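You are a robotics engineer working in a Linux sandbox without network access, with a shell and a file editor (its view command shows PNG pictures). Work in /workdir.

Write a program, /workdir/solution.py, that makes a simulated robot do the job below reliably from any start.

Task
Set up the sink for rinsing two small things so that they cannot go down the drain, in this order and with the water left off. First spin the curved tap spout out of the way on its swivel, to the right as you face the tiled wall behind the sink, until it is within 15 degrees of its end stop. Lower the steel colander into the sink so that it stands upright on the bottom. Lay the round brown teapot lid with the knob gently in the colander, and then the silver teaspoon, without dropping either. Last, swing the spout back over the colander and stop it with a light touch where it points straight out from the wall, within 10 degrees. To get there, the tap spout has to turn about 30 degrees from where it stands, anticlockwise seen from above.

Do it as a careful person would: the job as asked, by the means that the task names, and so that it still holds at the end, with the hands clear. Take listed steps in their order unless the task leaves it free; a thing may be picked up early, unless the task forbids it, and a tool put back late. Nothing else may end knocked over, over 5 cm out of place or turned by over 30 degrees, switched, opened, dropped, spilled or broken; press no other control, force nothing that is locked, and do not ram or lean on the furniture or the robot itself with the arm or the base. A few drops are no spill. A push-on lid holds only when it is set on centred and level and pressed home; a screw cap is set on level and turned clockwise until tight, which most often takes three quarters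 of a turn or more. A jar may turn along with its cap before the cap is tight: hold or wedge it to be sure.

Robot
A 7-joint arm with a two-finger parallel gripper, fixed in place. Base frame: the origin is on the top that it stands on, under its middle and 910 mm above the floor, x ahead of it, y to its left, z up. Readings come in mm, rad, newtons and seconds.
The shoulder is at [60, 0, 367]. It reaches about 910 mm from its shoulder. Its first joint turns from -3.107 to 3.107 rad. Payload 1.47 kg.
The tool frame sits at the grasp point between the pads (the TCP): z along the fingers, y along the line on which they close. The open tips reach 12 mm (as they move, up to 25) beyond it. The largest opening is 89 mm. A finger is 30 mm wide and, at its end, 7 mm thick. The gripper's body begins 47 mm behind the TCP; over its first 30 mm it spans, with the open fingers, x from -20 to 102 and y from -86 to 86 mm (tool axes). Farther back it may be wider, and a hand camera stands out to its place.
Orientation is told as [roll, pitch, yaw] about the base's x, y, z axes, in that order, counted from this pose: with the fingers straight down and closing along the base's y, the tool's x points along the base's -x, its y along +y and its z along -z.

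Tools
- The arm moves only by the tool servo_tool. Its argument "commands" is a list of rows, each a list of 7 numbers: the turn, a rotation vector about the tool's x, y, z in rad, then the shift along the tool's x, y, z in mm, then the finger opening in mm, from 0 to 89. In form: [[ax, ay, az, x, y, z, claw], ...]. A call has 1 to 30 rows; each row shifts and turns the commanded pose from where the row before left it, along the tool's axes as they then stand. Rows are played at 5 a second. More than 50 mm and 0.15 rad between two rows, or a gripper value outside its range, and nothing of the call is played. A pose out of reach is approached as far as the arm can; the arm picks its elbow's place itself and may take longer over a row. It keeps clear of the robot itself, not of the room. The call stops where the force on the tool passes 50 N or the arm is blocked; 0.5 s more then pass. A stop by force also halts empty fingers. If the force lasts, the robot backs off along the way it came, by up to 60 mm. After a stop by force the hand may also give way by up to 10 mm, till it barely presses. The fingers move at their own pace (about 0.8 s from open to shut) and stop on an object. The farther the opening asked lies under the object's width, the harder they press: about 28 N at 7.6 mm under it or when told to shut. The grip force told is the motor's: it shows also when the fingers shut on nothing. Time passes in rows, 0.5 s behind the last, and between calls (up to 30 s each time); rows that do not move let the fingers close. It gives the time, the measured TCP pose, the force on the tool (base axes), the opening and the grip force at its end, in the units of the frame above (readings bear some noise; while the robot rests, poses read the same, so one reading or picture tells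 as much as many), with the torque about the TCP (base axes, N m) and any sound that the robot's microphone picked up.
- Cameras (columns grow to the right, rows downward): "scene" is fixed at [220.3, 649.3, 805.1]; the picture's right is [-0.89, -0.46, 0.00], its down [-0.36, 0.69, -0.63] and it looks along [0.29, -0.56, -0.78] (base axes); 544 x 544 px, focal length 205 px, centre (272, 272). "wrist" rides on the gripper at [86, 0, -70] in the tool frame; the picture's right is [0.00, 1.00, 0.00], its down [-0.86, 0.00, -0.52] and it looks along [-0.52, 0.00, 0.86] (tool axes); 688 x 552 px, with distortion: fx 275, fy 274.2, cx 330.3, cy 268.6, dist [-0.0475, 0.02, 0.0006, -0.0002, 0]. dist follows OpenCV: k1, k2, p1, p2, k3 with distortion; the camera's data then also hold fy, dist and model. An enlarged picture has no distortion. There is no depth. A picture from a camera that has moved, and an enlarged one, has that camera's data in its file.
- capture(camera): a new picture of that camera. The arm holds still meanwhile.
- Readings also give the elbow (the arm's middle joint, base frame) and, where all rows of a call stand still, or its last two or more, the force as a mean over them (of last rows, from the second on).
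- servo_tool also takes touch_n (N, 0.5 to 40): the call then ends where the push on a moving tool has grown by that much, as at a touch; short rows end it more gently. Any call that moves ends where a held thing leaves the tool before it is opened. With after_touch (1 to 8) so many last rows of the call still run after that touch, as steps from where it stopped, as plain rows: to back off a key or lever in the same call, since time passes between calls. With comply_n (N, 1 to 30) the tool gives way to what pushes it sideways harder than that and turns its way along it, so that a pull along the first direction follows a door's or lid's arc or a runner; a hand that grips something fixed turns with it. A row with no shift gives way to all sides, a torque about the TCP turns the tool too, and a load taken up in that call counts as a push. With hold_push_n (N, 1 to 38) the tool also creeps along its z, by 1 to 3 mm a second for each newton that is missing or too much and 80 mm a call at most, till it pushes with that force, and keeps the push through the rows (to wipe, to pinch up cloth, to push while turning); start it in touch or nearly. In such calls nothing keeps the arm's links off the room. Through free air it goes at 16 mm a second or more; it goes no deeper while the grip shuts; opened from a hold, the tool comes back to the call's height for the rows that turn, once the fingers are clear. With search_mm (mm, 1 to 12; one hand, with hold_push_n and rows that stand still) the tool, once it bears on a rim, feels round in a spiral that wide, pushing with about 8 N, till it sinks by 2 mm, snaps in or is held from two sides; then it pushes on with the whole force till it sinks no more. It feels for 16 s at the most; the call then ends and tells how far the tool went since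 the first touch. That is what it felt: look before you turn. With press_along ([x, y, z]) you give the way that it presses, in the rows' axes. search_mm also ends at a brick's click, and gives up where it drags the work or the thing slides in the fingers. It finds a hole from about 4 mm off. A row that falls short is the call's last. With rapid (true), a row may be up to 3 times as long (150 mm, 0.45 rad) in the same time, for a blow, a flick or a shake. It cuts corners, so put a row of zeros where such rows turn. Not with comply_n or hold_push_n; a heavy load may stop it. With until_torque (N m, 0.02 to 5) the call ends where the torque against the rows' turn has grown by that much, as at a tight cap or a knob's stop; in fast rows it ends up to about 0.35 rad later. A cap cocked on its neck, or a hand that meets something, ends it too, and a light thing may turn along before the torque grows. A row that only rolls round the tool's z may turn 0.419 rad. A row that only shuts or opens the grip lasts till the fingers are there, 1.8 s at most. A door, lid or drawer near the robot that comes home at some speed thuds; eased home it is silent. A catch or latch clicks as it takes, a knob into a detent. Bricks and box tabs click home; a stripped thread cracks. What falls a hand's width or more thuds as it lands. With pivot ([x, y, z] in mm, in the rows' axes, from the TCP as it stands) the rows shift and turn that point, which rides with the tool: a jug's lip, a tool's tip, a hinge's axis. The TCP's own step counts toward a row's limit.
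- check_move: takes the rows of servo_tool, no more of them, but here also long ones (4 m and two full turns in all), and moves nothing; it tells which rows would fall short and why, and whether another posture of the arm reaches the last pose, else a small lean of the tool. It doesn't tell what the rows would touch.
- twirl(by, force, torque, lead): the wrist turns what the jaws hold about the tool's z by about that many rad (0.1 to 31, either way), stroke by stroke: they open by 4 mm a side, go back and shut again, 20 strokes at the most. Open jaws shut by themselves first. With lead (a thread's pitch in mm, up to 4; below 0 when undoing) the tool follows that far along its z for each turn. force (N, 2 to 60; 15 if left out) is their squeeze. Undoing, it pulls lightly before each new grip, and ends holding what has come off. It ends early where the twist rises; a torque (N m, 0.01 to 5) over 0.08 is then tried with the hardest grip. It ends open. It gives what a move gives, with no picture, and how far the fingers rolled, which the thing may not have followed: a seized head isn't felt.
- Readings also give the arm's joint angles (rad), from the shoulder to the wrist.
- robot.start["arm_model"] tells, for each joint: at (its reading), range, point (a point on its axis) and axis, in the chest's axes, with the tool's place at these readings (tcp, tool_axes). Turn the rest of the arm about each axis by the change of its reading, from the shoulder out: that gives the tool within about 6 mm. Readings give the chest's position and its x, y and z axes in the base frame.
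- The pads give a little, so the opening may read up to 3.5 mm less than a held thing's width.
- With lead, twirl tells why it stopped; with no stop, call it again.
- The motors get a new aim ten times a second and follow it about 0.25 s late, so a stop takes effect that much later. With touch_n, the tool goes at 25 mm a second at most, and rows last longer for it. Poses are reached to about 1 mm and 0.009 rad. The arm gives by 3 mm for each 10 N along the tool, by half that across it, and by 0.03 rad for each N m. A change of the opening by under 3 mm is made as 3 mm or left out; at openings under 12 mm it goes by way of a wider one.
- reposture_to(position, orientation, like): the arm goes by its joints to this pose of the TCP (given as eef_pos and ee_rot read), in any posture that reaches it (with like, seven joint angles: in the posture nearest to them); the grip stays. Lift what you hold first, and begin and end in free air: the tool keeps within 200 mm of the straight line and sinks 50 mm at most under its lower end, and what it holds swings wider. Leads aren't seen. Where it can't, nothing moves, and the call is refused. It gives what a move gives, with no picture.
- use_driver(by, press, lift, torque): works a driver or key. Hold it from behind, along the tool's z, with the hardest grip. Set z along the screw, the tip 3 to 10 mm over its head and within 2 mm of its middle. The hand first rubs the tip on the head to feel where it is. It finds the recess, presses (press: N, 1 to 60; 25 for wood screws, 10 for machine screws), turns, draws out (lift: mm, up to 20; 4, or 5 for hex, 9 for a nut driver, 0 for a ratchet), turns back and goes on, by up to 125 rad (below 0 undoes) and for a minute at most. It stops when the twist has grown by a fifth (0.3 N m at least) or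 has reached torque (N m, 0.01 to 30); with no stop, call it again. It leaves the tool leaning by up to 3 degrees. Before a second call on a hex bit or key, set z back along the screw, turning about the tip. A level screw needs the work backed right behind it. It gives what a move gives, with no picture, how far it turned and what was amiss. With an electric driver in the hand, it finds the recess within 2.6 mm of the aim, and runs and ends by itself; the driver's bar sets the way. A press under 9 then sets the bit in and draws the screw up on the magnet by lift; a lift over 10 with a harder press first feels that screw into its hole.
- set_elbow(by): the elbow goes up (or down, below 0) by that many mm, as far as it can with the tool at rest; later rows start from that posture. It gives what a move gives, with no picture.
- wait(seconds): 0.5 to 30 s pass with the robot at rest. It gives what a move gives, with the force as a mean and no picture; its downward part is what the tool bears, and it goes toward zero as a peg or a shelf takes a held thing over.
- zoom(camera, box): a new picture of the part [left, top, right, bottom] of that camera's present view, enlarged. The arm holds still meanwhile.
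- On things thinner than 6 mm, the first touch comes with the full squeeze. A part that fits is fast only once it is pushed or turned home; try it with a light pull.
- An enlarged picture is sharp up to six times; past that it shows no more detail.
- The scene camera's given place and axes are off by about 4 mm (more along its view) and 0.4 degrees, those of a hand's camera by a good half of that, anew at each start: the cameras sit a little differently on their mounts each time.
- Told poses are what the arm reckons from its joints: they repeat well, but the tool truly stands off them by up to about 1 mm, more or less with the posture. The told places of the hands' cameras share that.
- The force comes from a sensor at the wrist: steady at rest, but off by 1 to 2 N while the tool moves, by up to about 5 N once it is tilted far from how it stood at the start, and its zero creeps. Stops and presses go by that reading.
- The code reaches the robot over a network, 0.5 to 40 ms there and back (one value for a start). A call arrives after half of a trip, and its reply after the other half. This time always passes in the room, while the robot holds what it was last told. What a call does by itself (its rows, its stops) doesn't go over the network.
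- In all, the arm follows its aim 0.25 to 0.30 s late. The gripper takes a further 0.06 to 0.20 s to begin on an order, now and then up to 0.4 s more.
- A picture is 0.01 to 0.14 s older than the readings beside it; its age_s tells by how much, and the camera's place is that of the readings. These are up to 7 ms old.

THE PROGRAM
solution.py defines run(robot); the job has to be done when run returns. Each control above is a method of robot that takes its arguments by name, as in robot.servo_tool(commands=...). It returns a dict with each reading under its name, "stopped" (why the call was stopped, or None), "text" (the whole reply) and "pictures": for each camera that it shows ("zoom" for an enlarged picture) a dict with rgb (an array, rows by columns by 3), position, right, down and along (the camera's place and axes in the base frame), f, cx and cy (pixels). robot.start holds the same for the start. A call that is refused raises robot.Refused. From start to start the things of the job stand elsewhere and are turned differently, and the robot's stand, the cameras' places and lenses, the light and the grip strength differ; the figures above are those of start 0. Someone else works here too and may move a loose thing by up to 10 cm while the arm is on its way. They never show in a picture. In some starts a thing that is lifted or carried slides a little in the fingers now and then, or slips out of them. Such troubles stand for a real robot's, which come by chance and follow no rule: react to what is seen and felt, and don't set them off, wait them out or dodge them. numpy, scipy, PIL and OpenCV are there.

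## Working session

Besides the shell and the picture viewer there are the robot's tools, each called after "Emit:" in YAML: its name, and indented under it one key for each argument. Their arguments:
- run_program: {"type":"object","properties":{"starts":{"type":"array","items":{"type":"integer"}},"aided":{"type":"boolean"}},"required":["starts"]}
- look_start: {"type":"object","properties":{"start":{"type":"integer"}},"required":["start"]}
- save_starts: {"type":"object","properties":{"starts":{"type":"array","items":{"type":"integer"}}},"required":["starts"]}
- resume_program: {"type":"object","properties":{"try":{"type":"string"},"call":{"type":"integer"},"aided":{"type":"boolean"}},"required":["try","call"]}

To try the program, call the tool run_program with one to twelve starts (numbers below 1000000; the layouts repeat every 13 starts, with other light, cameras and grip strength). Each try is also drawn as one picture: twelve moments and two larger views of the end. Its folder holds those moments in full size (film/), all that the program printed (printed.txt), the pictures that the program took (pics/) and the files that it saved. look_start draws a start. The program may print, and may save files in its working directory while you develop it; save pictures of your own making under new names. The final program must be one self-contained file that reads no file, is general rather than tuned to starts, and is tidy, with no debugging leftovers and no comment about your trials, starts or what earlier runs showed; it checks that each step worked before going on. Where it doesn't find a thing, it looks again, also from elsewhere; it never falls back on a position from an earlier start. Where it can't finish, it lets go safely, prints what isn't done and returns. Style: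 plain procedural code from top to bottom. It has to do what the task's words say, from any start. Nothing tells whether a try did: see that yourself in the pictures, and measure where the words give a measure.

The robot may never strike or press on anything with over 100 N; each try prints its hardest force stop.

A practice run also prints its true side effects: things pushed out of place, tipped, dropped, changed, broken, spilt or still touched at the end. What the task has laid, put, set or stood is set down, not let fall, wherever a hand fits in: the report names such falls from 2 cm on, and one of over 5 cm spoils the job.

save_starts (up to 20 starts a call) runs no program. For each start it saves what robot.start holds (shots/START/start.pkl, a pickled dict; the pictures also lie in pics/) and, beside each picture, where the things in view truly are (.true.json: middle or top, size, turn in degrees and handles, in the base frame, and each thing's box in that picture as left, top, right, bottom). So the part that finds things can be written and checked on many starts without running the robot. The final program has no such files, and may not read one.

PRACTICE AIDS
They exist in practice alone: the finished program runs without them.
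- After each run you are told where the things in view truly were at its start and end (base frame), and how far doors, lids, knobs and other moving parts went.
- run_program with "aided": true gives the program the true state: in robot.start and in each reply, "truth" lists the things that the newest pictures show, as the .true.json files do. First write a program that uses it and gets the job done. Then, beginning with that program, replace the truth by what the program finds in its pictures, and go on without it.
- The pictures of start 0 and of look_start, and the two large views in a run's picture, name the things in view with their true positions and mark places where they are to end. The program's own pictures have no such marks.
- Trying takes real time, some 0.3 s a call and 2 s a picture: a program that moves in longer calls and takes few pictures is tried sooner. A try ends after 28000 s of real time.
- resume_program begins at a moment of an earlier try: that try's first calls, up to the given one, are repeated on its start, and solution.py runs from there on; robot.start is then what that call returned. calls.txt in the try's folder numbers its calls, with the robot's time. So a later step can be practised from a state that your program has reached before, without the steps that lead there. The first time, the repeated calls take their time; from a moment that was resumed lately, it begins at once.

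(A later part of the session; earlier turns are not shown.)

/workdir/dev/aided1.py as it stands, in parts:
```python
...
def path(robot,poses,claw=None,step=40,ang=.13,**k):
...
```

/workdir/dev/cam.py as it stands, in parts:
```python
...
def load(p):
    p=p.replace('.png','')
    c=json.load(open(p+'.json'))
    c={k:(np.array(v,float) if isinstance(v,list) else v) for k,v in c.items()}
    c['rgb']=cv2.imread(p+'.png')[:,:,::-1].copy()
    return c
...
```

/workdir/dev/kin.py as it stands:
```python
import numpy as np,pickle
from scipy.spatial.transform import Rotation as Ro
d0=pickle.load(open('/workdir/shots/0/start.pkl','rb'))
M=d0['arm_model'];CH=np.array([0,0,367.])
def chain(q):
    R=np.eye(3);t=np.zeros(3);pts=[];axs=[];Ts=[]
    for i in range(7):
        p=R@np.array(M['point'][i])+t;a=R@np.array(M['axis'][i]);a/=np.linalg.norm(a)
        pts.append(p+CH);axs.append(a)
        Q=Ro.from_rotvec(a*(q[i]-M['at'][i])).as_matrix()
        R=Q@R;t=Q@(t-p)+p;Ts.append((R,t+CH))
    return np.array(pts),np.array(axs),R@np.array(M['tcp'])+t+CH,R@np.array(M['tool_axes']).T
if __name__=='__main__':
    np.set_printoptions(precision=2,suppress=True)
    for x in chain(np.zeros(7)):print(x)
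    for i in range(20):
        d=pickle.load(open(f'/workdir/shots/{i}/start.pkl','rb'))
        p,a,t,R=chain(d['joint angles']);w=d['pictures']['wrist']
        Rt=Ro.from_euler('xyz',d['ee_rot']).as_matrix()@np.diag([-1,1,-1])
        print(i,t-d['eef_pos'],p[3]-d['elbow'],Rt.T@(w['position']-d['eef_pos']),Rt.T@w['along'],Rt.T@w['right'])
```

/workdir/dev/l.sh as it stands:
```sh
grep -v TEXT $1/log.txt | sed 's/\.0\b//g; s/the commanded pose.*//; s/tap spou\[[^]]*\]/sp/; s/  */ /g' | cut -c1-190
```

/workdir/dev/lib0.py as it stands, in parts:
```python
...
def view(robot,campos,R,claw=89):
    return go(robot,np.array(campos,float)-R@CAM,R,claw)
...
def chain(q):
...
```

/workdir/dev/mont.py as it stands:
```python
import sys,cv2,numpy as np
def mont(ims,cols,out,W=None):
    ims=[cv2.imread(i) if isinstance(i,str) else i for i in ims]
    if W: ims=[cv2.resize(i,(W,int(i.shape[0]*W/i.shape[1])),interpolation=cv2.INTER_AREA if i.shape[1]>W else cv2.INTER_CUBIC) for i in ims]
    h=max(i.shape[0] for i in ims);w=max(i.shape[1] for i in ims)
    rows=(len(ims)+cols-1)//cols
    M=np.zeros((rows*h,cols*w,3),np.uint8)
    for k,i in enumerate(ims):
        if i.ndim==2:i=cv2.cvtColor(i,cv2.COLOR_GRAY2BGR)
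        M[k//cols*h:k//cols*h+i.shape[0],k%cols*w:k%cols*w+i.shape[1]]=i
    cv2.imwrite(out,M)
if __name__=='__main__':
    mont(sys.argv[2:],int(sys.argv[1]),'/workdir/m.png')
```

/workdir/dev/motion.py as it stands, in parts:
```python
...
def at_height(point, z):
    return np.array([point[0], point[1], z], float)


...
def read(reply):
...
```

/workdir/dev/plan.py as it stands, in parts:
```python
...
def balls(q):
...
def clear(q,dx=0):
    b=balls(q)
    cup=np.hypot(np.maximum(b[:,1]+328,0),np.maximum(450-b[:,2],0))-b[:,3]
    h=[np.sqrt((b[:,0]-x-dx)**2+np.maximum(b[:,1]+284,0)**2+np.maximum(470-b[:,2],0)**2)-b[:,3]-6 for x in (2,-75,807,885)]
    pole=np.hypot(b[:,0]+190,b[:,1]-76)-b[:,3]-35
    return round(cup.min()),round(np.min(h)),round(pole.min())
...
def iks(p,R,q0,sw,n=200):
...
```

```bash
cd /workdir; sh dev/l.sh runs/014_start106 | sed -n '36,70p' | cut -c1-130 | sed 's/servo/s/; s/stopped in.*//'; grep -h NOTE runs/014*/log.txt | grep -v 'NOTE mean force: [^|]*$' | sort | uniq -c | sort -rn | head -20; for r in runs/014*; do echo $r; grep -E 'SNAP .*(colhover|colheld|colover|lidhover|lidover|spoonhover|spoonover)' $r/log.txt | sed 's/\.0\b//g' | awk '{printf "%s ", $4; if($4~/^col/){match($0,/ander[^\/]*\/[0-9]*/)} else if($4~/^lid/){match($0,/t lid[^\/]*\/[0-9]*/)} else match($0,/spoon\[[^\/]*\/[0-9]*/); printf "%s; ", substr($0,RSTART+5,RLENGTH-5)}'; echo; done
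```

```text
36 SNAP 10 colander spout 56.5/ ander[20, -360, 63] 180/0 t lid[231, -455, 20] -1/0 spoon[220, -230, 7] -90/0
37 s 8 t 53.3 [118, -284.7, 191.4] el 465 q [ 3. 1.2 0.9 -0.5] F [-1.2, 0.5, 0.6] w 39.6 
38 set_e 0 t 54.3 [118.1, -284.8, 191.4] el 429 q [ 2.9 1.3 1. -0.5] F [-1.3, 0.6, 0.7] w 39.6 
39 s 5 t 55.8 [114.2, -265.5, 178.3] el 467 q [ 3. 1.2 1. -1.1] F [-0.8, 0.4, 0.5] w 39.2 
40 set_e 0 t 56.8 [114.5, -265.6, 178.1] el 432 q [ 3. 1.3 1.1 -1.2] F [-0.7, 0.7, 0.4] w 39.2 
41 SNAP 11 colhover spout 56.5/ ander[-25, -322, 63] -180/0 t lid[231, -455, 20] -1/0 spoon[220, -230, 7] -90/0
42 s 1 t 57.7 [114.5, -265.5, 190.5] el 431 q [ 2.9 1.2 1.1 -1.2] F [-0.8, 0.6, 0.5] w 39.2 
43 s 8 t 60 [83, -355.3, 168] el 425 q [ 2.4 1.1 1.3 -0.4] F [-0.3, 0.1, 0] w 39.2 
44 s 5 t 61.7 [66.4, -403.1, 152.4] el 415 q [2.1 1.1 1.5 0.1] F [0.1, -0.4, -0.5] w 39.2 STOP 
 NOTE the forearm leant on something, up to 35 N
45 wait 0 t 63.3 [66.8, -402.8, 152.5] el 416 q [2.1 1.1 1.5 0.1] F [0.1, -0.3, -0.2] w 39.2 
 NOTE mean force: [0.09, -0.31, -0.23]
46 SNAP 12 mishap spout 56.5/ ander[-25, -322, 63] -180/0 t lid[231, -455, 20] -1/0 spoon[220, -230, 7] -90/0
47 s 1 t 64.1 [66.8, -402.8, 152.5] el 416 q [2.1 1.1 1.5 0.1] F [0, -0.3, -0.2] w 39.2 
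 NOTE mean force: [0.05, -0.3, -0.27]
48 s 8 t 66.3 [362.7, -362.3, 129.8] el 385 q [2.2 1.4 1.2 0.2] F [-0.6, 0.4, 0.7] w 88.3 
49 s 3 t 67.5 [472.8, -346.4, 121.6] el 358 q [2.1 1.6 1. 0.2] F [-1.3, 0.5, 1] w 88.8 
50 SNAP 13 insink spout 56.5/ ander[-25, -322, 63] -180/0 t lid[231, -455, 20] -1/0 spoon[220, -230, 7] -90/0
51 s 6 t 69.5 [258.2, -309.4, 193.2] el 346 q [2.6 1.3 1.1 0.6] F [-1.8, 1, 1.1] w 88.8 
52 set_e 0 t 70.6 [257.9, -309.7, 192.1] el 414 q [2.7 1.2 0.9 0.6] F [-1.8, 1, 1.1] w 88.8 
53 SNAP 14 counter spout 56.5/ ander[-25, -322, 63] -180/0 t lid[231, -455, 20] -1/0 spoon[220, -230, 7] -90/0
54 s 4 t 72.1 [124.1, -313.1, 214.4] el 423 q [2.8 1.1 0.9 0.6] F [-1.6, 0.8, 1] w 88.8 
55 SNAP 15 colander spout 56.5/ ander[-25, -322, 63] -180/0 t lid[231, -455, 20] -1/0 spoon[220, -230, 7] -90/0
56 s 6 t 73.5 [99, -345, 185.5] el 471 q [2.6 1.1 1. 0.4] F [-1, 0.3, 0.3] w 40 STOP 
 NOTE the wrist leant on something, up to 40 N
57 wait 0 t 75 [99.2, -345.1, 185.4] el 472 q [2.6 1.1 1. 0.4] F [-1.1, 0.5, 0.4] w 40 
 NOTE mean force: [-1.04, 0.44, 0.44] | the wrist leant on something, up to 13 N
58 SNAP 16 mishap spout 56.5/ ander[-25, -322, 63] -180/0 t lid[231, -455, 20] -1/0 spoon[220, -230, 7] -90/0
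59 s 1 t 75.9 [99.2, -345.1, 185.4] el 472 q [2.6 1.1 1. 0.4] F [-1.1, 0.4, 0.3] w 40 
 NOTE mean force: [-1.04, 0.48, 0.42] | the wrist leant on something, up to 6 N
60 set_e 0 t 76.8 [100.3, -345.7, 186.4] el 440 q [2.6 1.1 1.1 0.3] F [-0.8, 0.8, -0.1] w 40 
 NOTE the wrist leant on something, up to 8 N
61 s 8 t 79.2 [398.9, -346.4, 133.6] el 417 q [2.2 1.4 0.9 0.3] F [-1.5, 0.6, 1] w 88.8 
 NOTE the wrist leant on something, up to 6 N
62 s 2 t 80.2 [472.3, -346.5, 120.8] el 406 q [2.1 1.4 0.9 0.2] F [-1.3, 0.6, 0.8] w 88.8 
      1     NOTE the wrist leant on something, up to 8 N
      1     NOTE the wrist leant on something, up to 6 N
      1     NOTE the wrist leant on something, up to 40 N
      1     NOTE the wrist leant on something, up to 34 N
      1     NOTE the wrist leant on something, up to 103 N
      1     NOTE the forearm leant on something, up to 35 N
      1     NOTE mean force: [-1.04, 0.48, 0.42] | the wrist leant on something, up to 6 N
      1     NOTE mean force: [-1.04, 0.44, 0.44] | the wrist leant on something, up to 13 N
runs/014_start101
colhover [20, -360, 63] 180/0; colheld [28, -359, 121] 179/1; colover [469, -406, 121] 179/1; lidhover [238, -443, 20] -106/0; lidover [494, -406, -74] -37/0; spoonhover [319, -184, 7] 0/0; spoonover [434, -422, -72] 89/15; 
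runs/014_start102
colhover [20, -360, 63] -180/0; colheld [28, -359, 121] 178/1; colover [469, -405, 121] 178/1; lidhover [241, -480, 20] 101/0; lidover [496, -407, -74] 171/0; spoonhover [230, -244, 7] -80/0; spoonover [434, -422, -68] -90/15; 
runs/014_start103
colhover [20, -360, 63] 180/0; colheld [27, -358, 120] 177/1; colover [469, -403, 119] 177/1; lidhover [242, -471, 20] -167/0; lidover [496, -403, -74] -98/0; spoonhover [238, -252, 7] 117/0; spoonover [434, -421, -72] 90/16; 
runs/014_start104
colhover [20, -360, 63] -180/0; colheld [29, -359, 121] 179/1; colover [468, -405, 122] 179/1; lidhover [225, -430, 20] -180/0; lidover [495, -406, -74] -110/0; spoonhover [223, -259, 7] -99/0; spoonover [436, -421, -67] -91/15; 
runs/014_start105
colhover [20, -360, 63] -180/0; colheld [27, -359, 120] 178/1; colover [469, -404, 120] 178/1; lidhover [230, -384, 20] -88/0; lidover [494, -407, -74] -18/0; spoonhover [309, -202, 7] 5/0; spoonover [435, -421, -72] 90/15; 
runs/014_start106
colhover [-25, -322, 63] -180/0; 
runs/014_start107
colhover [20, -360, 63] 180/0; colheld [27, -358, 122] 178/1; colover [466, -405, 119] 178/1; lidhover [228, -378, 20] -1/0; lidover [488, -404, -76] 69/1; spoonhover [249, -231, 7] -109/0; spoonover [429, -421, -70] -89/15; 
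runs/014_start109
colhover [20, -360, 63] 180/0; colheld [28, -358, 119] 179/0; colover [469, -403, 118] 179/0; lidhover [225, -430, 20] 180/0; lidover [494, -403, -73] -110/0; spoonhover [231, -303, 7] -72/12; spoonhover [200, -334, 7] -73/5; spoonhover [200, -334, 7] -73/5; spoonover [436, -419, -68] -90/15; 
runs/014_start110
colhover [70, -360, 63] -180/0; colheld [77, -359, 120] 178/1; colover [519, -403, 119] 178/1; lidhover [291, -390, 20] 174/0; lidover [544, -406, -73] -117/0; spoonhover [278, -239, 7] 80/0; spoonover [484, -420, -71] 90/15; 
runs/014_start112
colhover [20, -360, 63] 180/0; colheld [26, -357, 121] 178/0; colover [467, -404, 119] 178/0; lidhover [225, -430, 20] 180/0; lidover [493, -405, -74] -110/0; spoonhover [238, -251, 7] -60/0; spoonover [435, -418, -68] -90/15; 
```

```bash
cd /workdir; grep -n -B1 'leant' runs/014_start106/log.txt | grep -v NOTE | grep STOP | cut -c1-120; cd dev; cat > t4.py <<'E'
from plan import *
import pickle,glob
def fit(p,R,ez,j):
    best=None
    for sw in np.arange(40,110,2.):
        q=iks(p,R,(.3,1.2,-1.4,*j),sw,60)
        if q is None:continue
        e=abs(chain(q)[0][3][2]-ez)
        if best is None or e<best[0]:best=(e,q,sw)
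    return best
for f,ez,j in (('v12',416,(2.1,1.1,1.5,.1)),('v16',472,(2.6,1.1,1.,.4))):
    d=pickle.load(open(glob.glob(f'../runs/014_start106/{f}*')[0],'rb'))
    e,q,sw=fit(d['p'],d['R'],ez,j);print(f,d['p'],q,sw,clear(q));b=balls(q)
    cup=np.hypot(np.maximum(b[:,1]+328,0),np.maximum(450-b[:,2],0))-b[:,3];print(b[cup.argmin()],cup.argmin())
print(clear([-1.049, 0.433, -0.175, 2.417, -0.698, -0.641, 0.358]),clear([-1.377, 0.293, 0.845, 2.005, 0.204, 1.819, -0.979]))
E
python3 t4.py
```

```text
44-44 servo 5 t 61.7 [66.4, -403.1, 152.4] el 415 q [2.1 1.1 1.5 0.1] F [0.1, -0.4, -0.5] w 39.2 STOP stopped in row 5: 
59-56 servo 6 t 73.5 [99.0, -345.0, 185.5] el 471 q [2.6 1.1 1.  0.4] F [-1.0, 0.3, 0.3] w 40.0 STOP stopped in row 4: t
76-68 servo 6 t 84.9 [99.9, -346.6, 185.7] el 452 q [2.6 1.1 1.  0.3] F [-0.9, 0.3, 0.7] w 39.6 STOP stopped in row 4: t
90-79 servo 6 t 95.4 [98.6, -342.2, 182.3] el 469 q [2.6 1.1 1.  0.3] F [-1.1, 0.3, 0.5] w 40.0 STOP stopped in row 4: t
v12 [  66.4 -403.1  152.4] [-0.14  1.39 -1.54  2.15  1.08  1.47  0.06] 80.0 (-5, 91, 151)
[ 132.11 -366.7   406.63   48.  ] 18
v16 [  99.  -345.   185.5] [ 0.49  1.22 -1.62  2.63  1.06  0.97  0.36] 70.0 (-10, 134, 151)
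[ 189.09 -308.84  412.41   52.  ] 24
(-6, 103, 151) (-15, 131, 151)
```

```bash
cd /workdir; cat > dev/ds.py <<'E'
import pickle,glob,cv2,numpy as np,sys
sys.path.insert(0,'/workdir/dev')
from mont import mont
def files(tag,runs='01[3-9]'): return sorted(glob.glob(f'/workdir/runs/{runs}_*/v*_{tag}.pkl'))
def load(f): return pickle.load(open(f,'rb'))
def name(f): return f.split('/')[-2].replace('start','')+f.split('/')[-1][:3]
def show(ims,cols,W=None,labels=None):
    o=[]
    for i,im in enumerate(ims):
        im=np.ascontiguousarray(im[:,:,::-1]) if im.ndim==3 else cv2.cvtColor(im,cv2.COLOR_GRAY2BGR)
        if labels:cv2.putText(im,labels[i],(4,16),0,.55,(0,255,255),2)
        o.append(im)
    mont(o,cols,'/workdir/m.png',W)
if __name__=='__main__':
    fs=sum([sorted(glob.glob('/workdir/runs/'+a)) for a in sys.argv[3:]],[])
    show([load(f)['pic']['rgb'] for f in fs],int(sys.argv[1]),int(sys.argv[2]),[name(f) for f in fs])
E
python3 dev/ds.py 4 480 '014_start101/v0[1-7]*' '014_start101/v09*' '014_start101/v1[0134]*'  '014_start101/v1[689]*' '014_start101/v24*'
```

```text
(no output)
```

View /workdir/m.png

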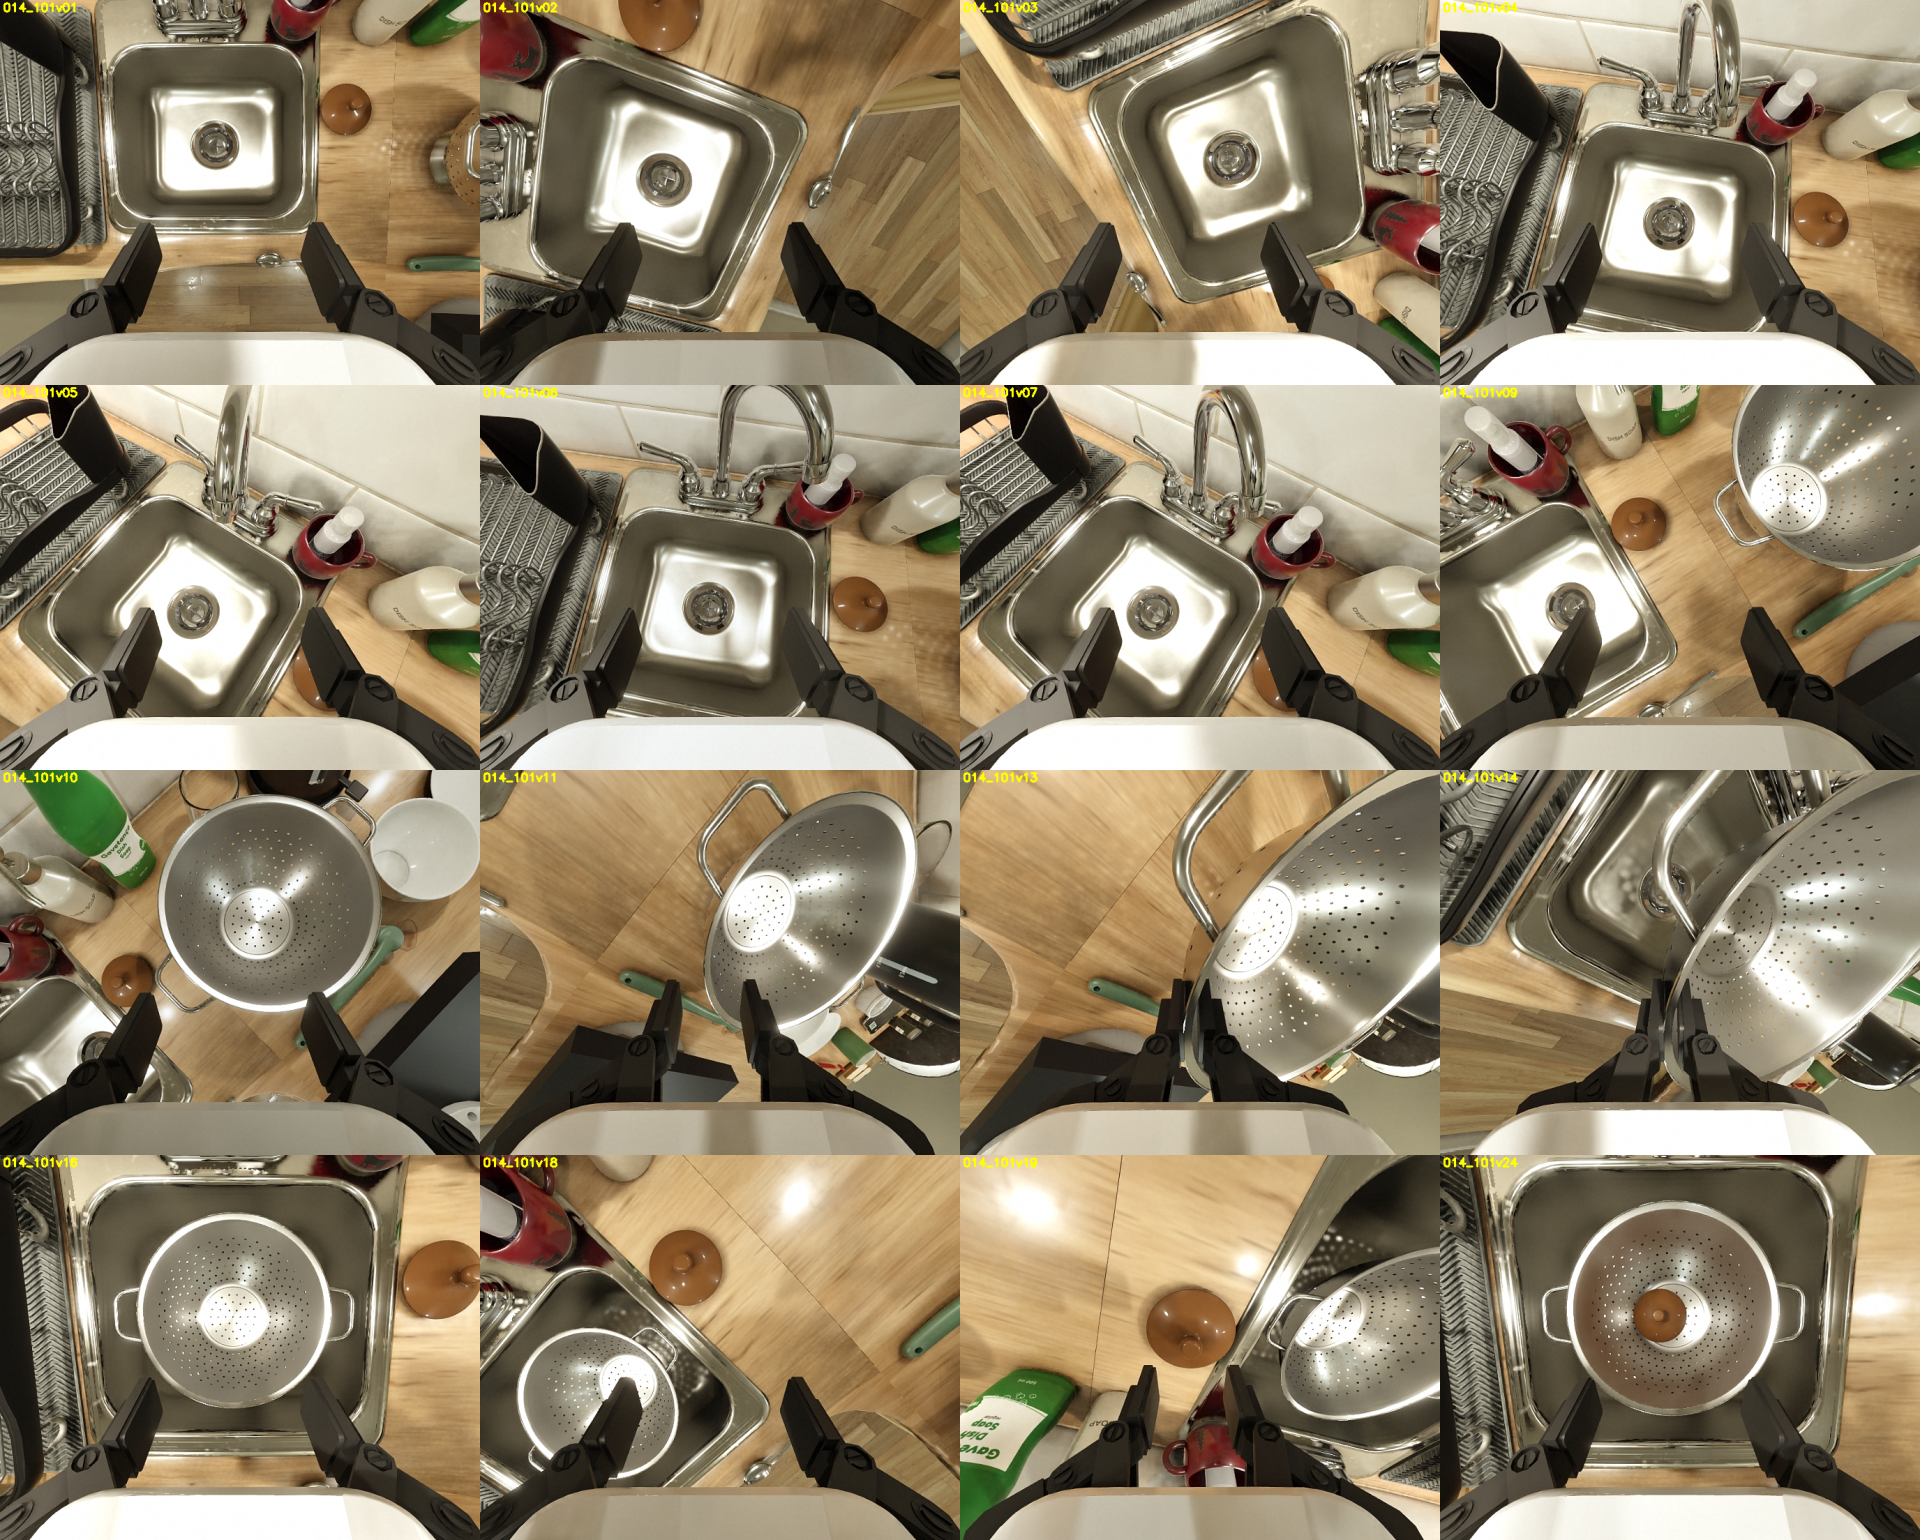

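```bash
cd /workdir; cat > dev/vis0.py <<'E'
# Seeing

def project(view, points):
    """Pixel columns and rows of points, and whether the camera sees them past the gripper's body."""
    x, y, z = np.moveaxis((points - view["place"]) @ view["axes"].T, -1, 0)
    ahead = np.maximum(z, 1.0)
    x, y = x / ahead, y / ahead
    k1, k2, p1, p2, k3 = view["dist"]
    r = np.minimum(x * x + y * y, 4.0)
    radial = 1 + r * (k1 + r * (k2 + r * k3))
    u = view["cx"] + view["f"] * (x * radial + 2 * p1 * x * y + p2 * (r + 2 * x * x))
    v = view["cy"] + view["fy"] * (y * radial + 2 * p2 * x * y + p1 * (r + 2 * y * y))
    return u, v, (z > 1) & (y < 0.66) & (u > 2) & (u < view["image"].shape[1] - 3) & (v > 2)


def plan_view(view, middle, reach, pixel):
    """The level plane through middle as seen from above: columns along x, rows along y."""
    steps = pixel * np.arange(-int(reach / pixel), int(reach / pixel) + 1)
    points = middle + np.stack([*np.meshgrid(steps, steps), np.zeros((len(steps),) * 2)], -1)
    u, v, seen = project(view, points)
    image = cv2.remap(view["image"], u.astype(np.float32), v.astype(np.float32), cv2.INTER_LINEAR,
                      borderMode=cv2.BORDER_REPLICATE)
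    return image, seen, points

E
cat > dev/env.py <<'E'
import sys;sys.path.insert(0,'/workdir/dev')
from ds import *
exec(open('/workdir/dev/motion.py').read())
np.set_printoptions(precision=1,suppress=True,linewidth=170)
def V(d,off=np.zeros(6)):
    c=d['pic'];A=np.array([c['right'],c['down'],c['along']],float)
    return dict(image=np.asarray(c['rgb'],np.float32),place=np.array(c['position'],float)+off[:3]@A,axes=Rotation.from_rotvec(np.radians(off[3:])).as_matrix()@A,f=c['f'],fy=c.get('fy',c['f']),cx=c['cx'],cy=c['cy'],dist=c.get('dist',[0]*5))
def u8(a): return np.clip(a,0,255).astype(np.uint8)
E
cat > dev/t5.py <<'E'
from env import *
exec(open('/workdir/dev/vis0.py').read())
fs=files('sink');acc=[0,0];one=[]
for f in fs:
    d=load(f);c=np.array(d['all']['sink']['top'],float)
    for k,(z,re,px) in enumerate(((0,240,.5),(-138,80,1/6))):
        im,seen,P=plan_view(V(d),at_height(c,z),re,px);acc[k]=acc[k]+np.dstack([im*seen[...,None],seen])
        if f==fs[7]:one.append(u8(im))
ims=[u8(a[...,:3]/np.maximum(a[...,3:],1)) for a in acc]+one
for im,px in zip(ims,(.5,1/6)*2):
    for t in range(-240,241,20 if px==.5 else 10):
        k=int(480+t/px);cv2.line(im,(k,476),(k,484),(255,0,0));cv2.line(im,(476,k),(484,k),(255,0,0))
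show(ims,2)
E
python3 dev/t5.py
```

```text
(no output)
```

View /workdir/m.png

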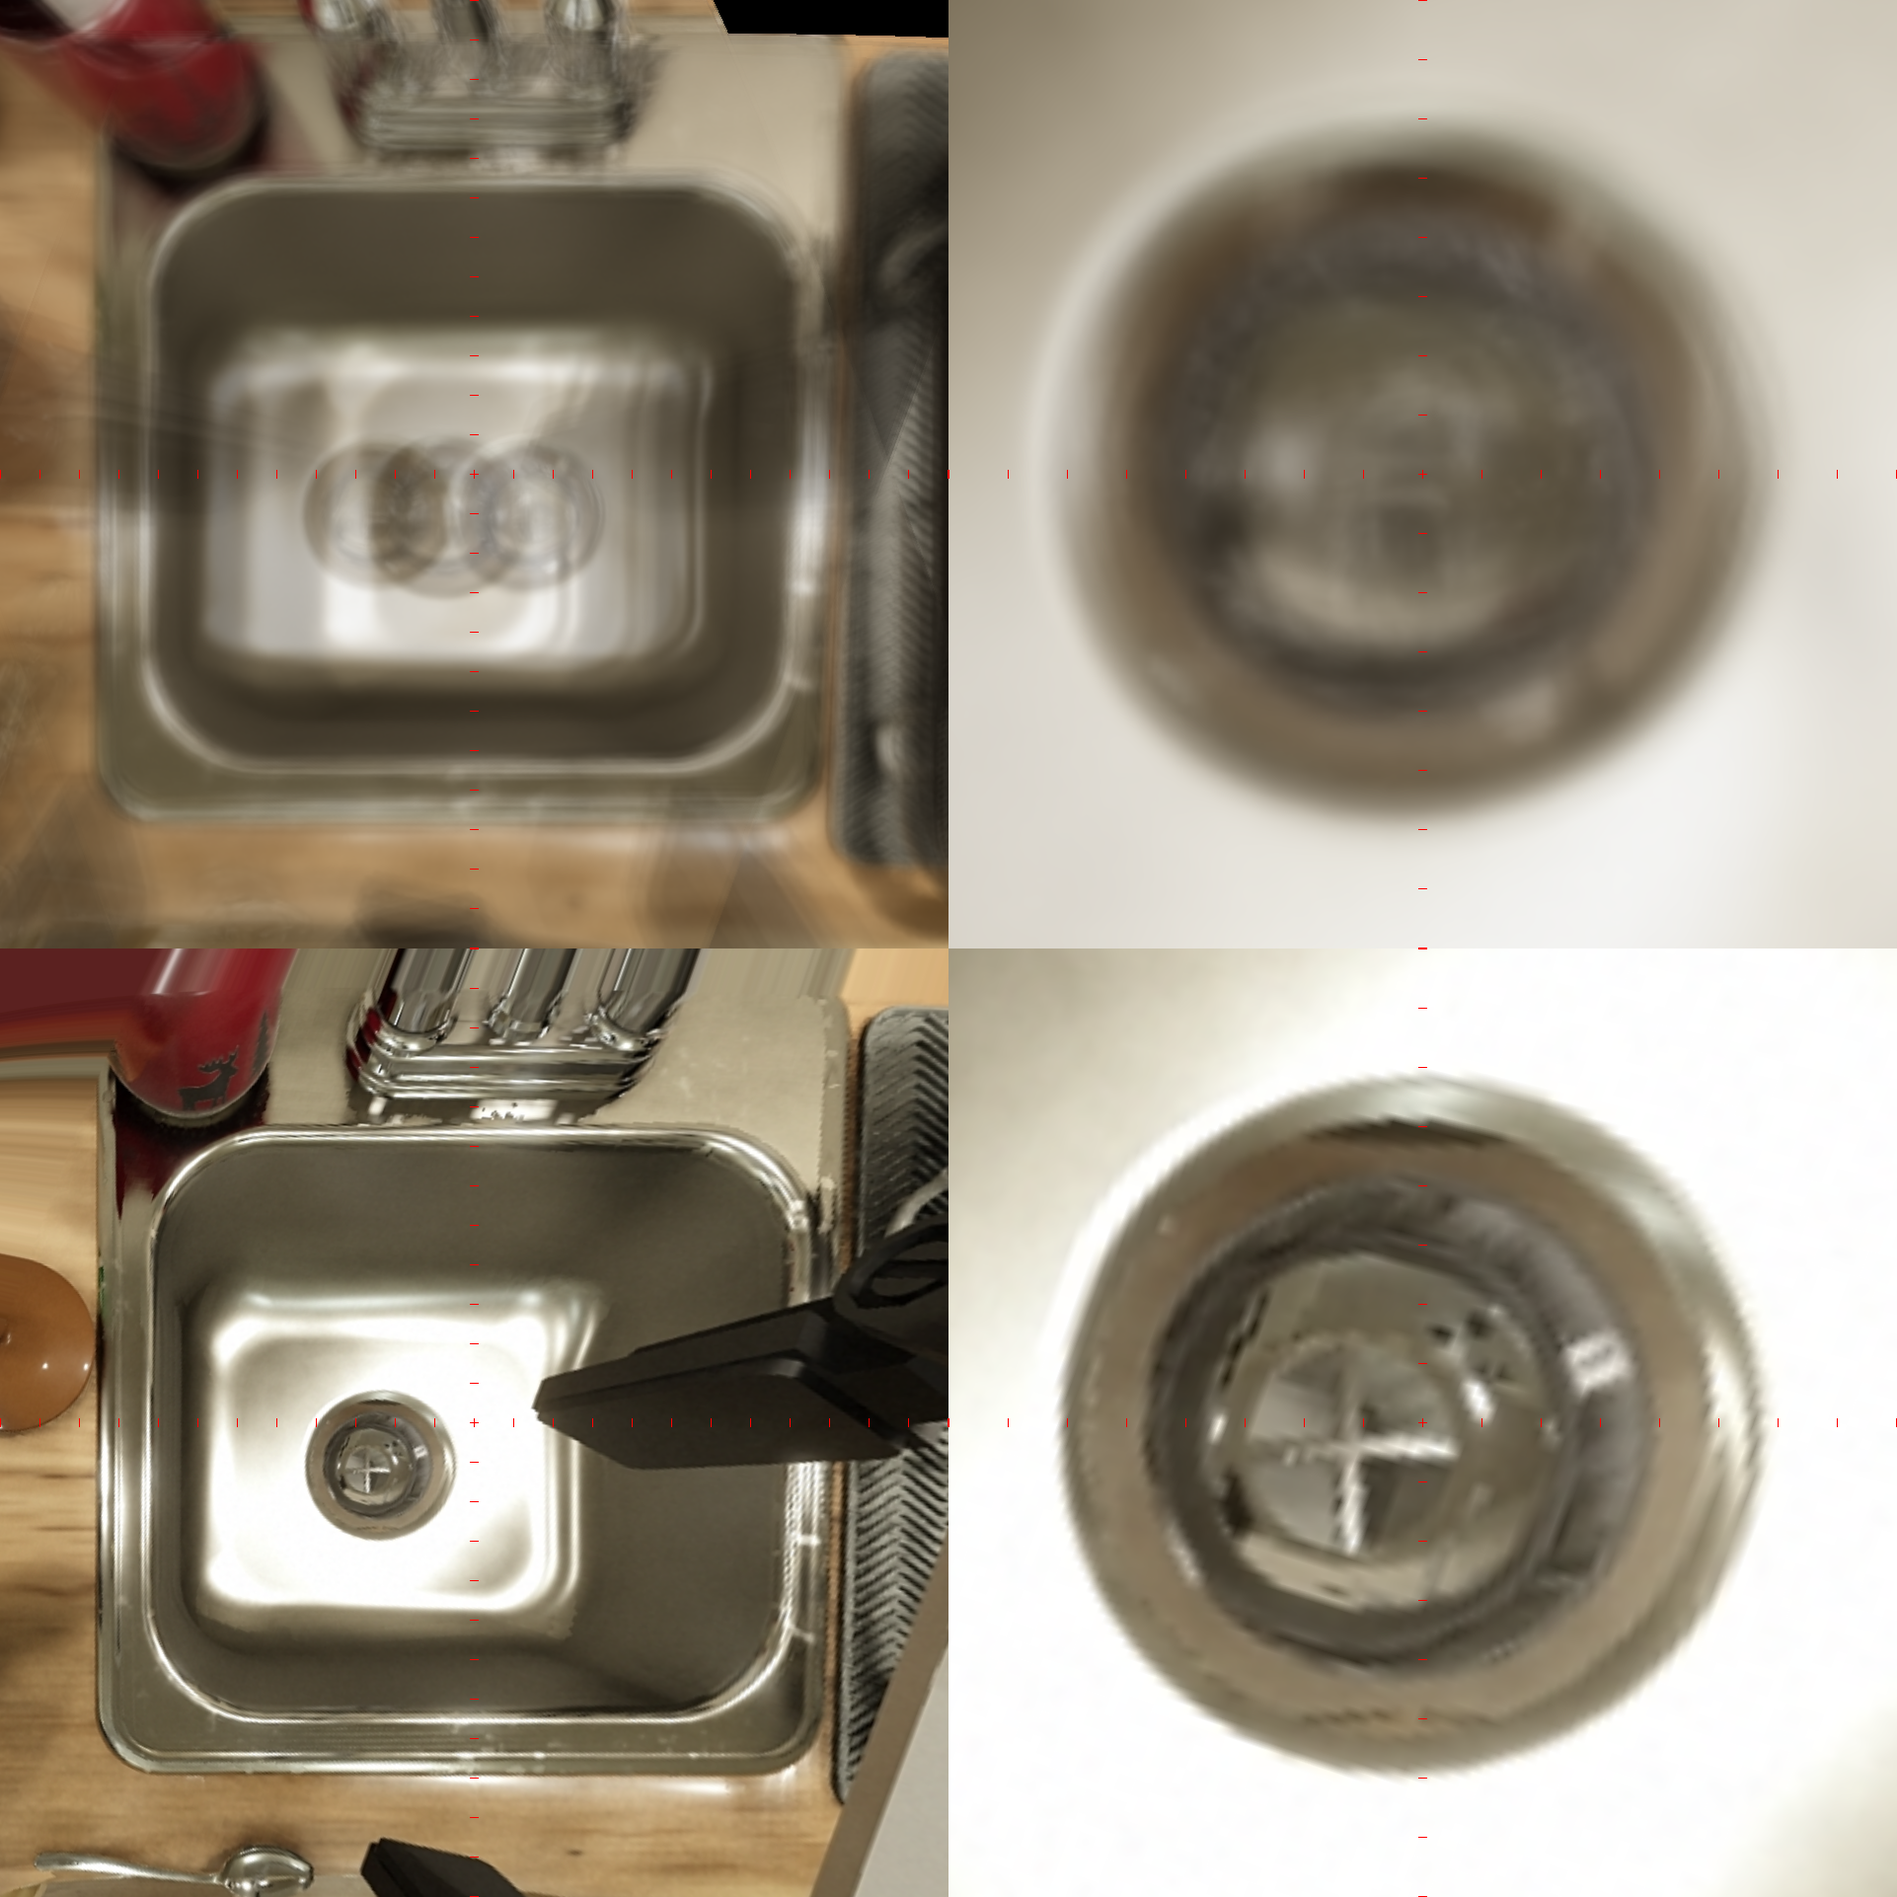

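```bash
cd /workdir; cat >> dev/vis0.py <<'E'

def edge_field(image, contrast):
    """Edge directions as doubled-angle vectors, of length near 1 where the slope passes contrast."""
    smooth = cv2.GaussianBlur(image, (0, 0), 1.0)
    gx, gy = cv2.Sobel(smooth, -1, 1, 0, scale=1 / 8), cv2.Sobel(smooth, -1, 0, 1, scale=1 / 8)
    xx, yy, xy = (gx * gx).mean(-1), (gy * gy).mean(-1), (gx * gy).mean(-1)
    return np.dstack([yy - xx, -2 * xy]) / (xx + yy + contrast ** 2)[..., None]


def ring(radius, half_x=0.0, half_y=0.0):
    """The outline of a circle, or of a rectangle with corners of that radius, as complex numbers."""
    around = np.exp(1j * np.radians(np.arange(2.5, 365, 5)))
    return radius * around + half_x * np.sign(around.real) + 1j * half_y * np.sign(around.imag)


def outline_kernel(lines, pixel):
    """What edge_field shows along these polylines, each point with the same weight."""
    half = int(max(np.abs(line).max() for line in lines) / pixel) + 2
    kernel, total = np.zeros((2 * half + 1,) * 2, complex), 0
    for line in lines:
        length = np.r_[0, np.cumsum(np.abs(np.diff(line)))]
        points = np.interp(np.arange(0, length[-1], pixel / 2), length, line) / pixel
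        way = np.gradient(points)
        cells = np.round(points.imag).astype(int) + half, np.round(points.real).astype(int) + half
        np.add.at(kernel, cells, (way / np.abs(way)) ** 2)
        total += len(points)
    return np.dstack([kernel.real, kernel.imag]).astype(np.float32) / total


def correlate(field, kernel):
    return cv2.matchTemplate(field, kernel, cv2.TM_CCORR)


def peak(scores, middle, pixel):
    """The best score of a map centred on middle, and its place to a fraction of a pixel."""
    row, column = np.unravel_index(scores.argmax(), scores.shape)
    best = scores[row, column]
    around = cv2.getRectSubPix(scores, (3, 3), (float(column), float(row)))
    fine = [(b - a) / max(2 * (2 * best - a - b), 1e-6) for a, _, b in (around[1], around[:, 1])]
    return float(best), middle + pixel * np.r_[np.add((column, row), fine) - len(scores) // 2, 0]


def match_outline(view, lines, middle, reach, pixel, yaws=(0.0,), contrast=4.0):
    """Score, place and yaw at which a level outline fits best, within reach of middle."""
    kernels = [outline_kernel([line * np.exp(1j * np.radians(yaw)) for line in lines], pixel) for yaw in yaws]
    image, seen, _ = plan_view(view, middle, reach + pixel * (len(kernels[0]) // 2), pixel)
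    field = edge_field(image, contrast) * seen[..., None]
    return max(((*peak(correlate(field, kernel), middle, pixel), yaw) for kernel, yaw in zip(kernels, yaws)),
               key=lambda fit: fit[0])

E
cat > dev/t6.py <<'E'
from env import *
import time
exec(open('/workdir/dev/vis0.py').read())
OPEN=[ring(55,109,93)];DRAIN=[ring(58),ring(41)]
for f in files('sink'):
    d=load(f);c=np.array(d['all']['sink']['top'],float);v=V(d);t=time.time()
    s0,p0,y0=match_outline(v,OPEN,np.array([430,-380,0.]),250,3,range(-30,31,3))
    s1,p1,y1=match_outline(v,OPEN,p0,8,1.5,y0+np.arange(-3,3.1,.25))
    s2,p2,_=match_outline(v,DRAIN,at_height(p1,-138),25,1.5)
    print(name(f),f'{s0:.2f}',(p0-c)[:2],y0,f'{s1:.2f}',(p1-c)[:2],y1,f'{s2:.2f}',(p2-c)[:2],f'{time.time()-t:.2f}')
E
python3 dev/t6.py
```

```text
013_0v01 0.83 [-8.8  6. ] 0 0.89 [-7.2  1.4] 1.75 0.67 [-7.2  2.6] 0.23
013_0v02 0.74 [-0.6  9.8] 0 0.83 [-7.  7.] 0.5 0.75 [-4.3  2.5] 0.21
013_0v03 0.70 [-4.6 -1.9] 0 0.79 [-3.9 -2. ] 1.75 0.64 [-3.3 -3.6] 0.21
013_11v01 0.81 [2.2 0.6] 0 0.86 [0.4 4.1] 0.0 0.68 [-3.7  2.5] 0.21
013_11v02 0.76 [ 2.1 -0.9] 0 0.82 [1.  3.1] 0.0 0.76 [-1.5 -2.7] 0.21
013_11v03 0.72 [ 1.3 -0.1] 0 0.73 [-1.4 -1.3] 1.0 0.60 [-3.6 -2.3] 0.21
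014_101v01 0.85 [-5.5  7.1] 0 0.89 [-5.   5.3] 1.0 0.74 [-3.5 -0.1] 0.21
014_101v02 0.72 [1.7 7.6] 0 0.79 [-4.2  5.4] 0.5 0.78 [-2.2  0.7] 0.21
014_101v03 0.69 [-5.6  1.7] 3 0.77 [-4.1  1.3] 2.0 0.68 [-3.5 -1.1] 0.21
014_102v01 0.80 [-1.2  1.5] 0 0.89 [0.  2.7] 0.5 0.70 [ 2.8 -2.9] 0.21
014_102v02 0.71 [1.6 1.5] 0 0.81 [-4.9 -0.4] 0.5 0.79 [-2.6 -5.7] 0.21
014_102v03 0.70 [-3.6  9.7] 0 0.70 [-2.5  7. ] 0.5 0.72 [-1.7  3.1] 0.21
014_103v01 0.87 [-1.5  6.6] 0 0.89 [3.7 5.2] 0.0 0.71 [-0.1  3.7] 0.20
014_103v02 0.74 [-3.2 -5.7] 0 0.80 [ 1.6 -0.3] 0.0 0.75 [ 0.3 -6.3] 0.21
014_103v03 0.70 [1.8 2.8] 0 0.73 [-2.8  3.5] 2.25 0.66 [-3.8  1.4] 0.21
014_104v01 0.86 [ 5.7 -3.1] 0 0.88 [ 2.6 -3.6] 1.0 0.67 [ 0.7 -0.3] 0.22
014_104v02 0.78 [-0.1 -5.5] 0 0.80 [-2.  -4.1] -0.25 0.71 [-8.  -3.1] 0.23
014_104v03 0.74 [6.5 2.9] 0 0.77 [3.6 2.4] 1.5 0.67 [4.2 4.7] 0.23
014_105v01 0.84 [-7.3  4.1] 0 0.87 [-5.9  1.6] 0.5 0.72 [-5.7  1.9] 0.22
014_105v02 0.73 [-0.8  7.4] 0 0.79 [-7.5  5.3] 0.5 0.76 [-5.8  0.1] 0.22
014_105v03 0.66 [-3.4  0.6] 3 0.77 [-1.7 -0.8] 2.0 0.69 [-0.2 -2.5] 0.22
014_106v01 0.82 [-5.3  0.3] 0 0.88 [-0.4  4.6] 0.0 0.67 [-3.1 -0. ] 0.22
014_106v02 0.72 [-0.6  4.2] 0 0.81 [-8.9  2.7] 0.0 0.74 [-6.1 -2.1] 0.22
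014_106v03 0.66 [-6.5  2. ] 0 0.77 [-3.9  3.4] 2.0 0.66 [-3.   2.2] 0.21
014_107v01 0.81 [7.9 3.7] 0 0.86 [6.  1.4] 0.0 0.69 [ 2.6 -1.4] 0.21
014_107v02 0.70 [-0.2  0.7] 0 0.81 [-0.9 -0.7] 0.5 0.76 [ 0.7 -6.4] 0.21
014_107v03 0.69 [-2.7  0.8] 3 0.77 [-1.3  0.6] 2.0 0.63 [ 0.4 -1.7] 0.21
014_109v01 0.77 [-7.4  1.7] 3 0.87 [-5.8  3.5] 0.5 0.75 [-5.4 -2.2] 0.21
014_109v02 0.71 [-6.4  5.9] 0 0.75 [-5.6  3.5] -0.25 0.78 [-4.1  0. ] 0.21
014_109v03 0.68 [-4.8  3.7] 0 0.70 [-3.2 -0.3] 2.0 0.73 [-3.9 -1.9] 0.21
014_110v01 0.84 [-5.2  1. ] 0 0.85 [-4.4 -0.3] 0.5 0.65 [-2.8 -6.7] 0.21
014_110v02 0.65 [-10.8   4.4] 0 0.74 [-7.1  0.5] 0.0 0.80 [-5.9 -1.5] 0.21
014_110v03 0.67 [-0.7  3.6] 0 0.61 [0.9 1.5] 0.5 0.70 [ 1.1 -2. ] 0.21
014_112v01 0.87 [-2.8 -2.2] 0 0.80 [-5.6 -2.1] 0.5 0.66 [-7.3  0.3] 0.21
014_112v02 0.79 [-2.9  0.4] 0 0.77 [-4.2  1. ] 0.0 0.72 [-9.1  3.2] 0.22
014_112v03 0.75 [-1.3 -3.7] 0 0.67 [-3.9 -4.2] 0.0 0.60 [-0.9 -1.8] 0.23
```

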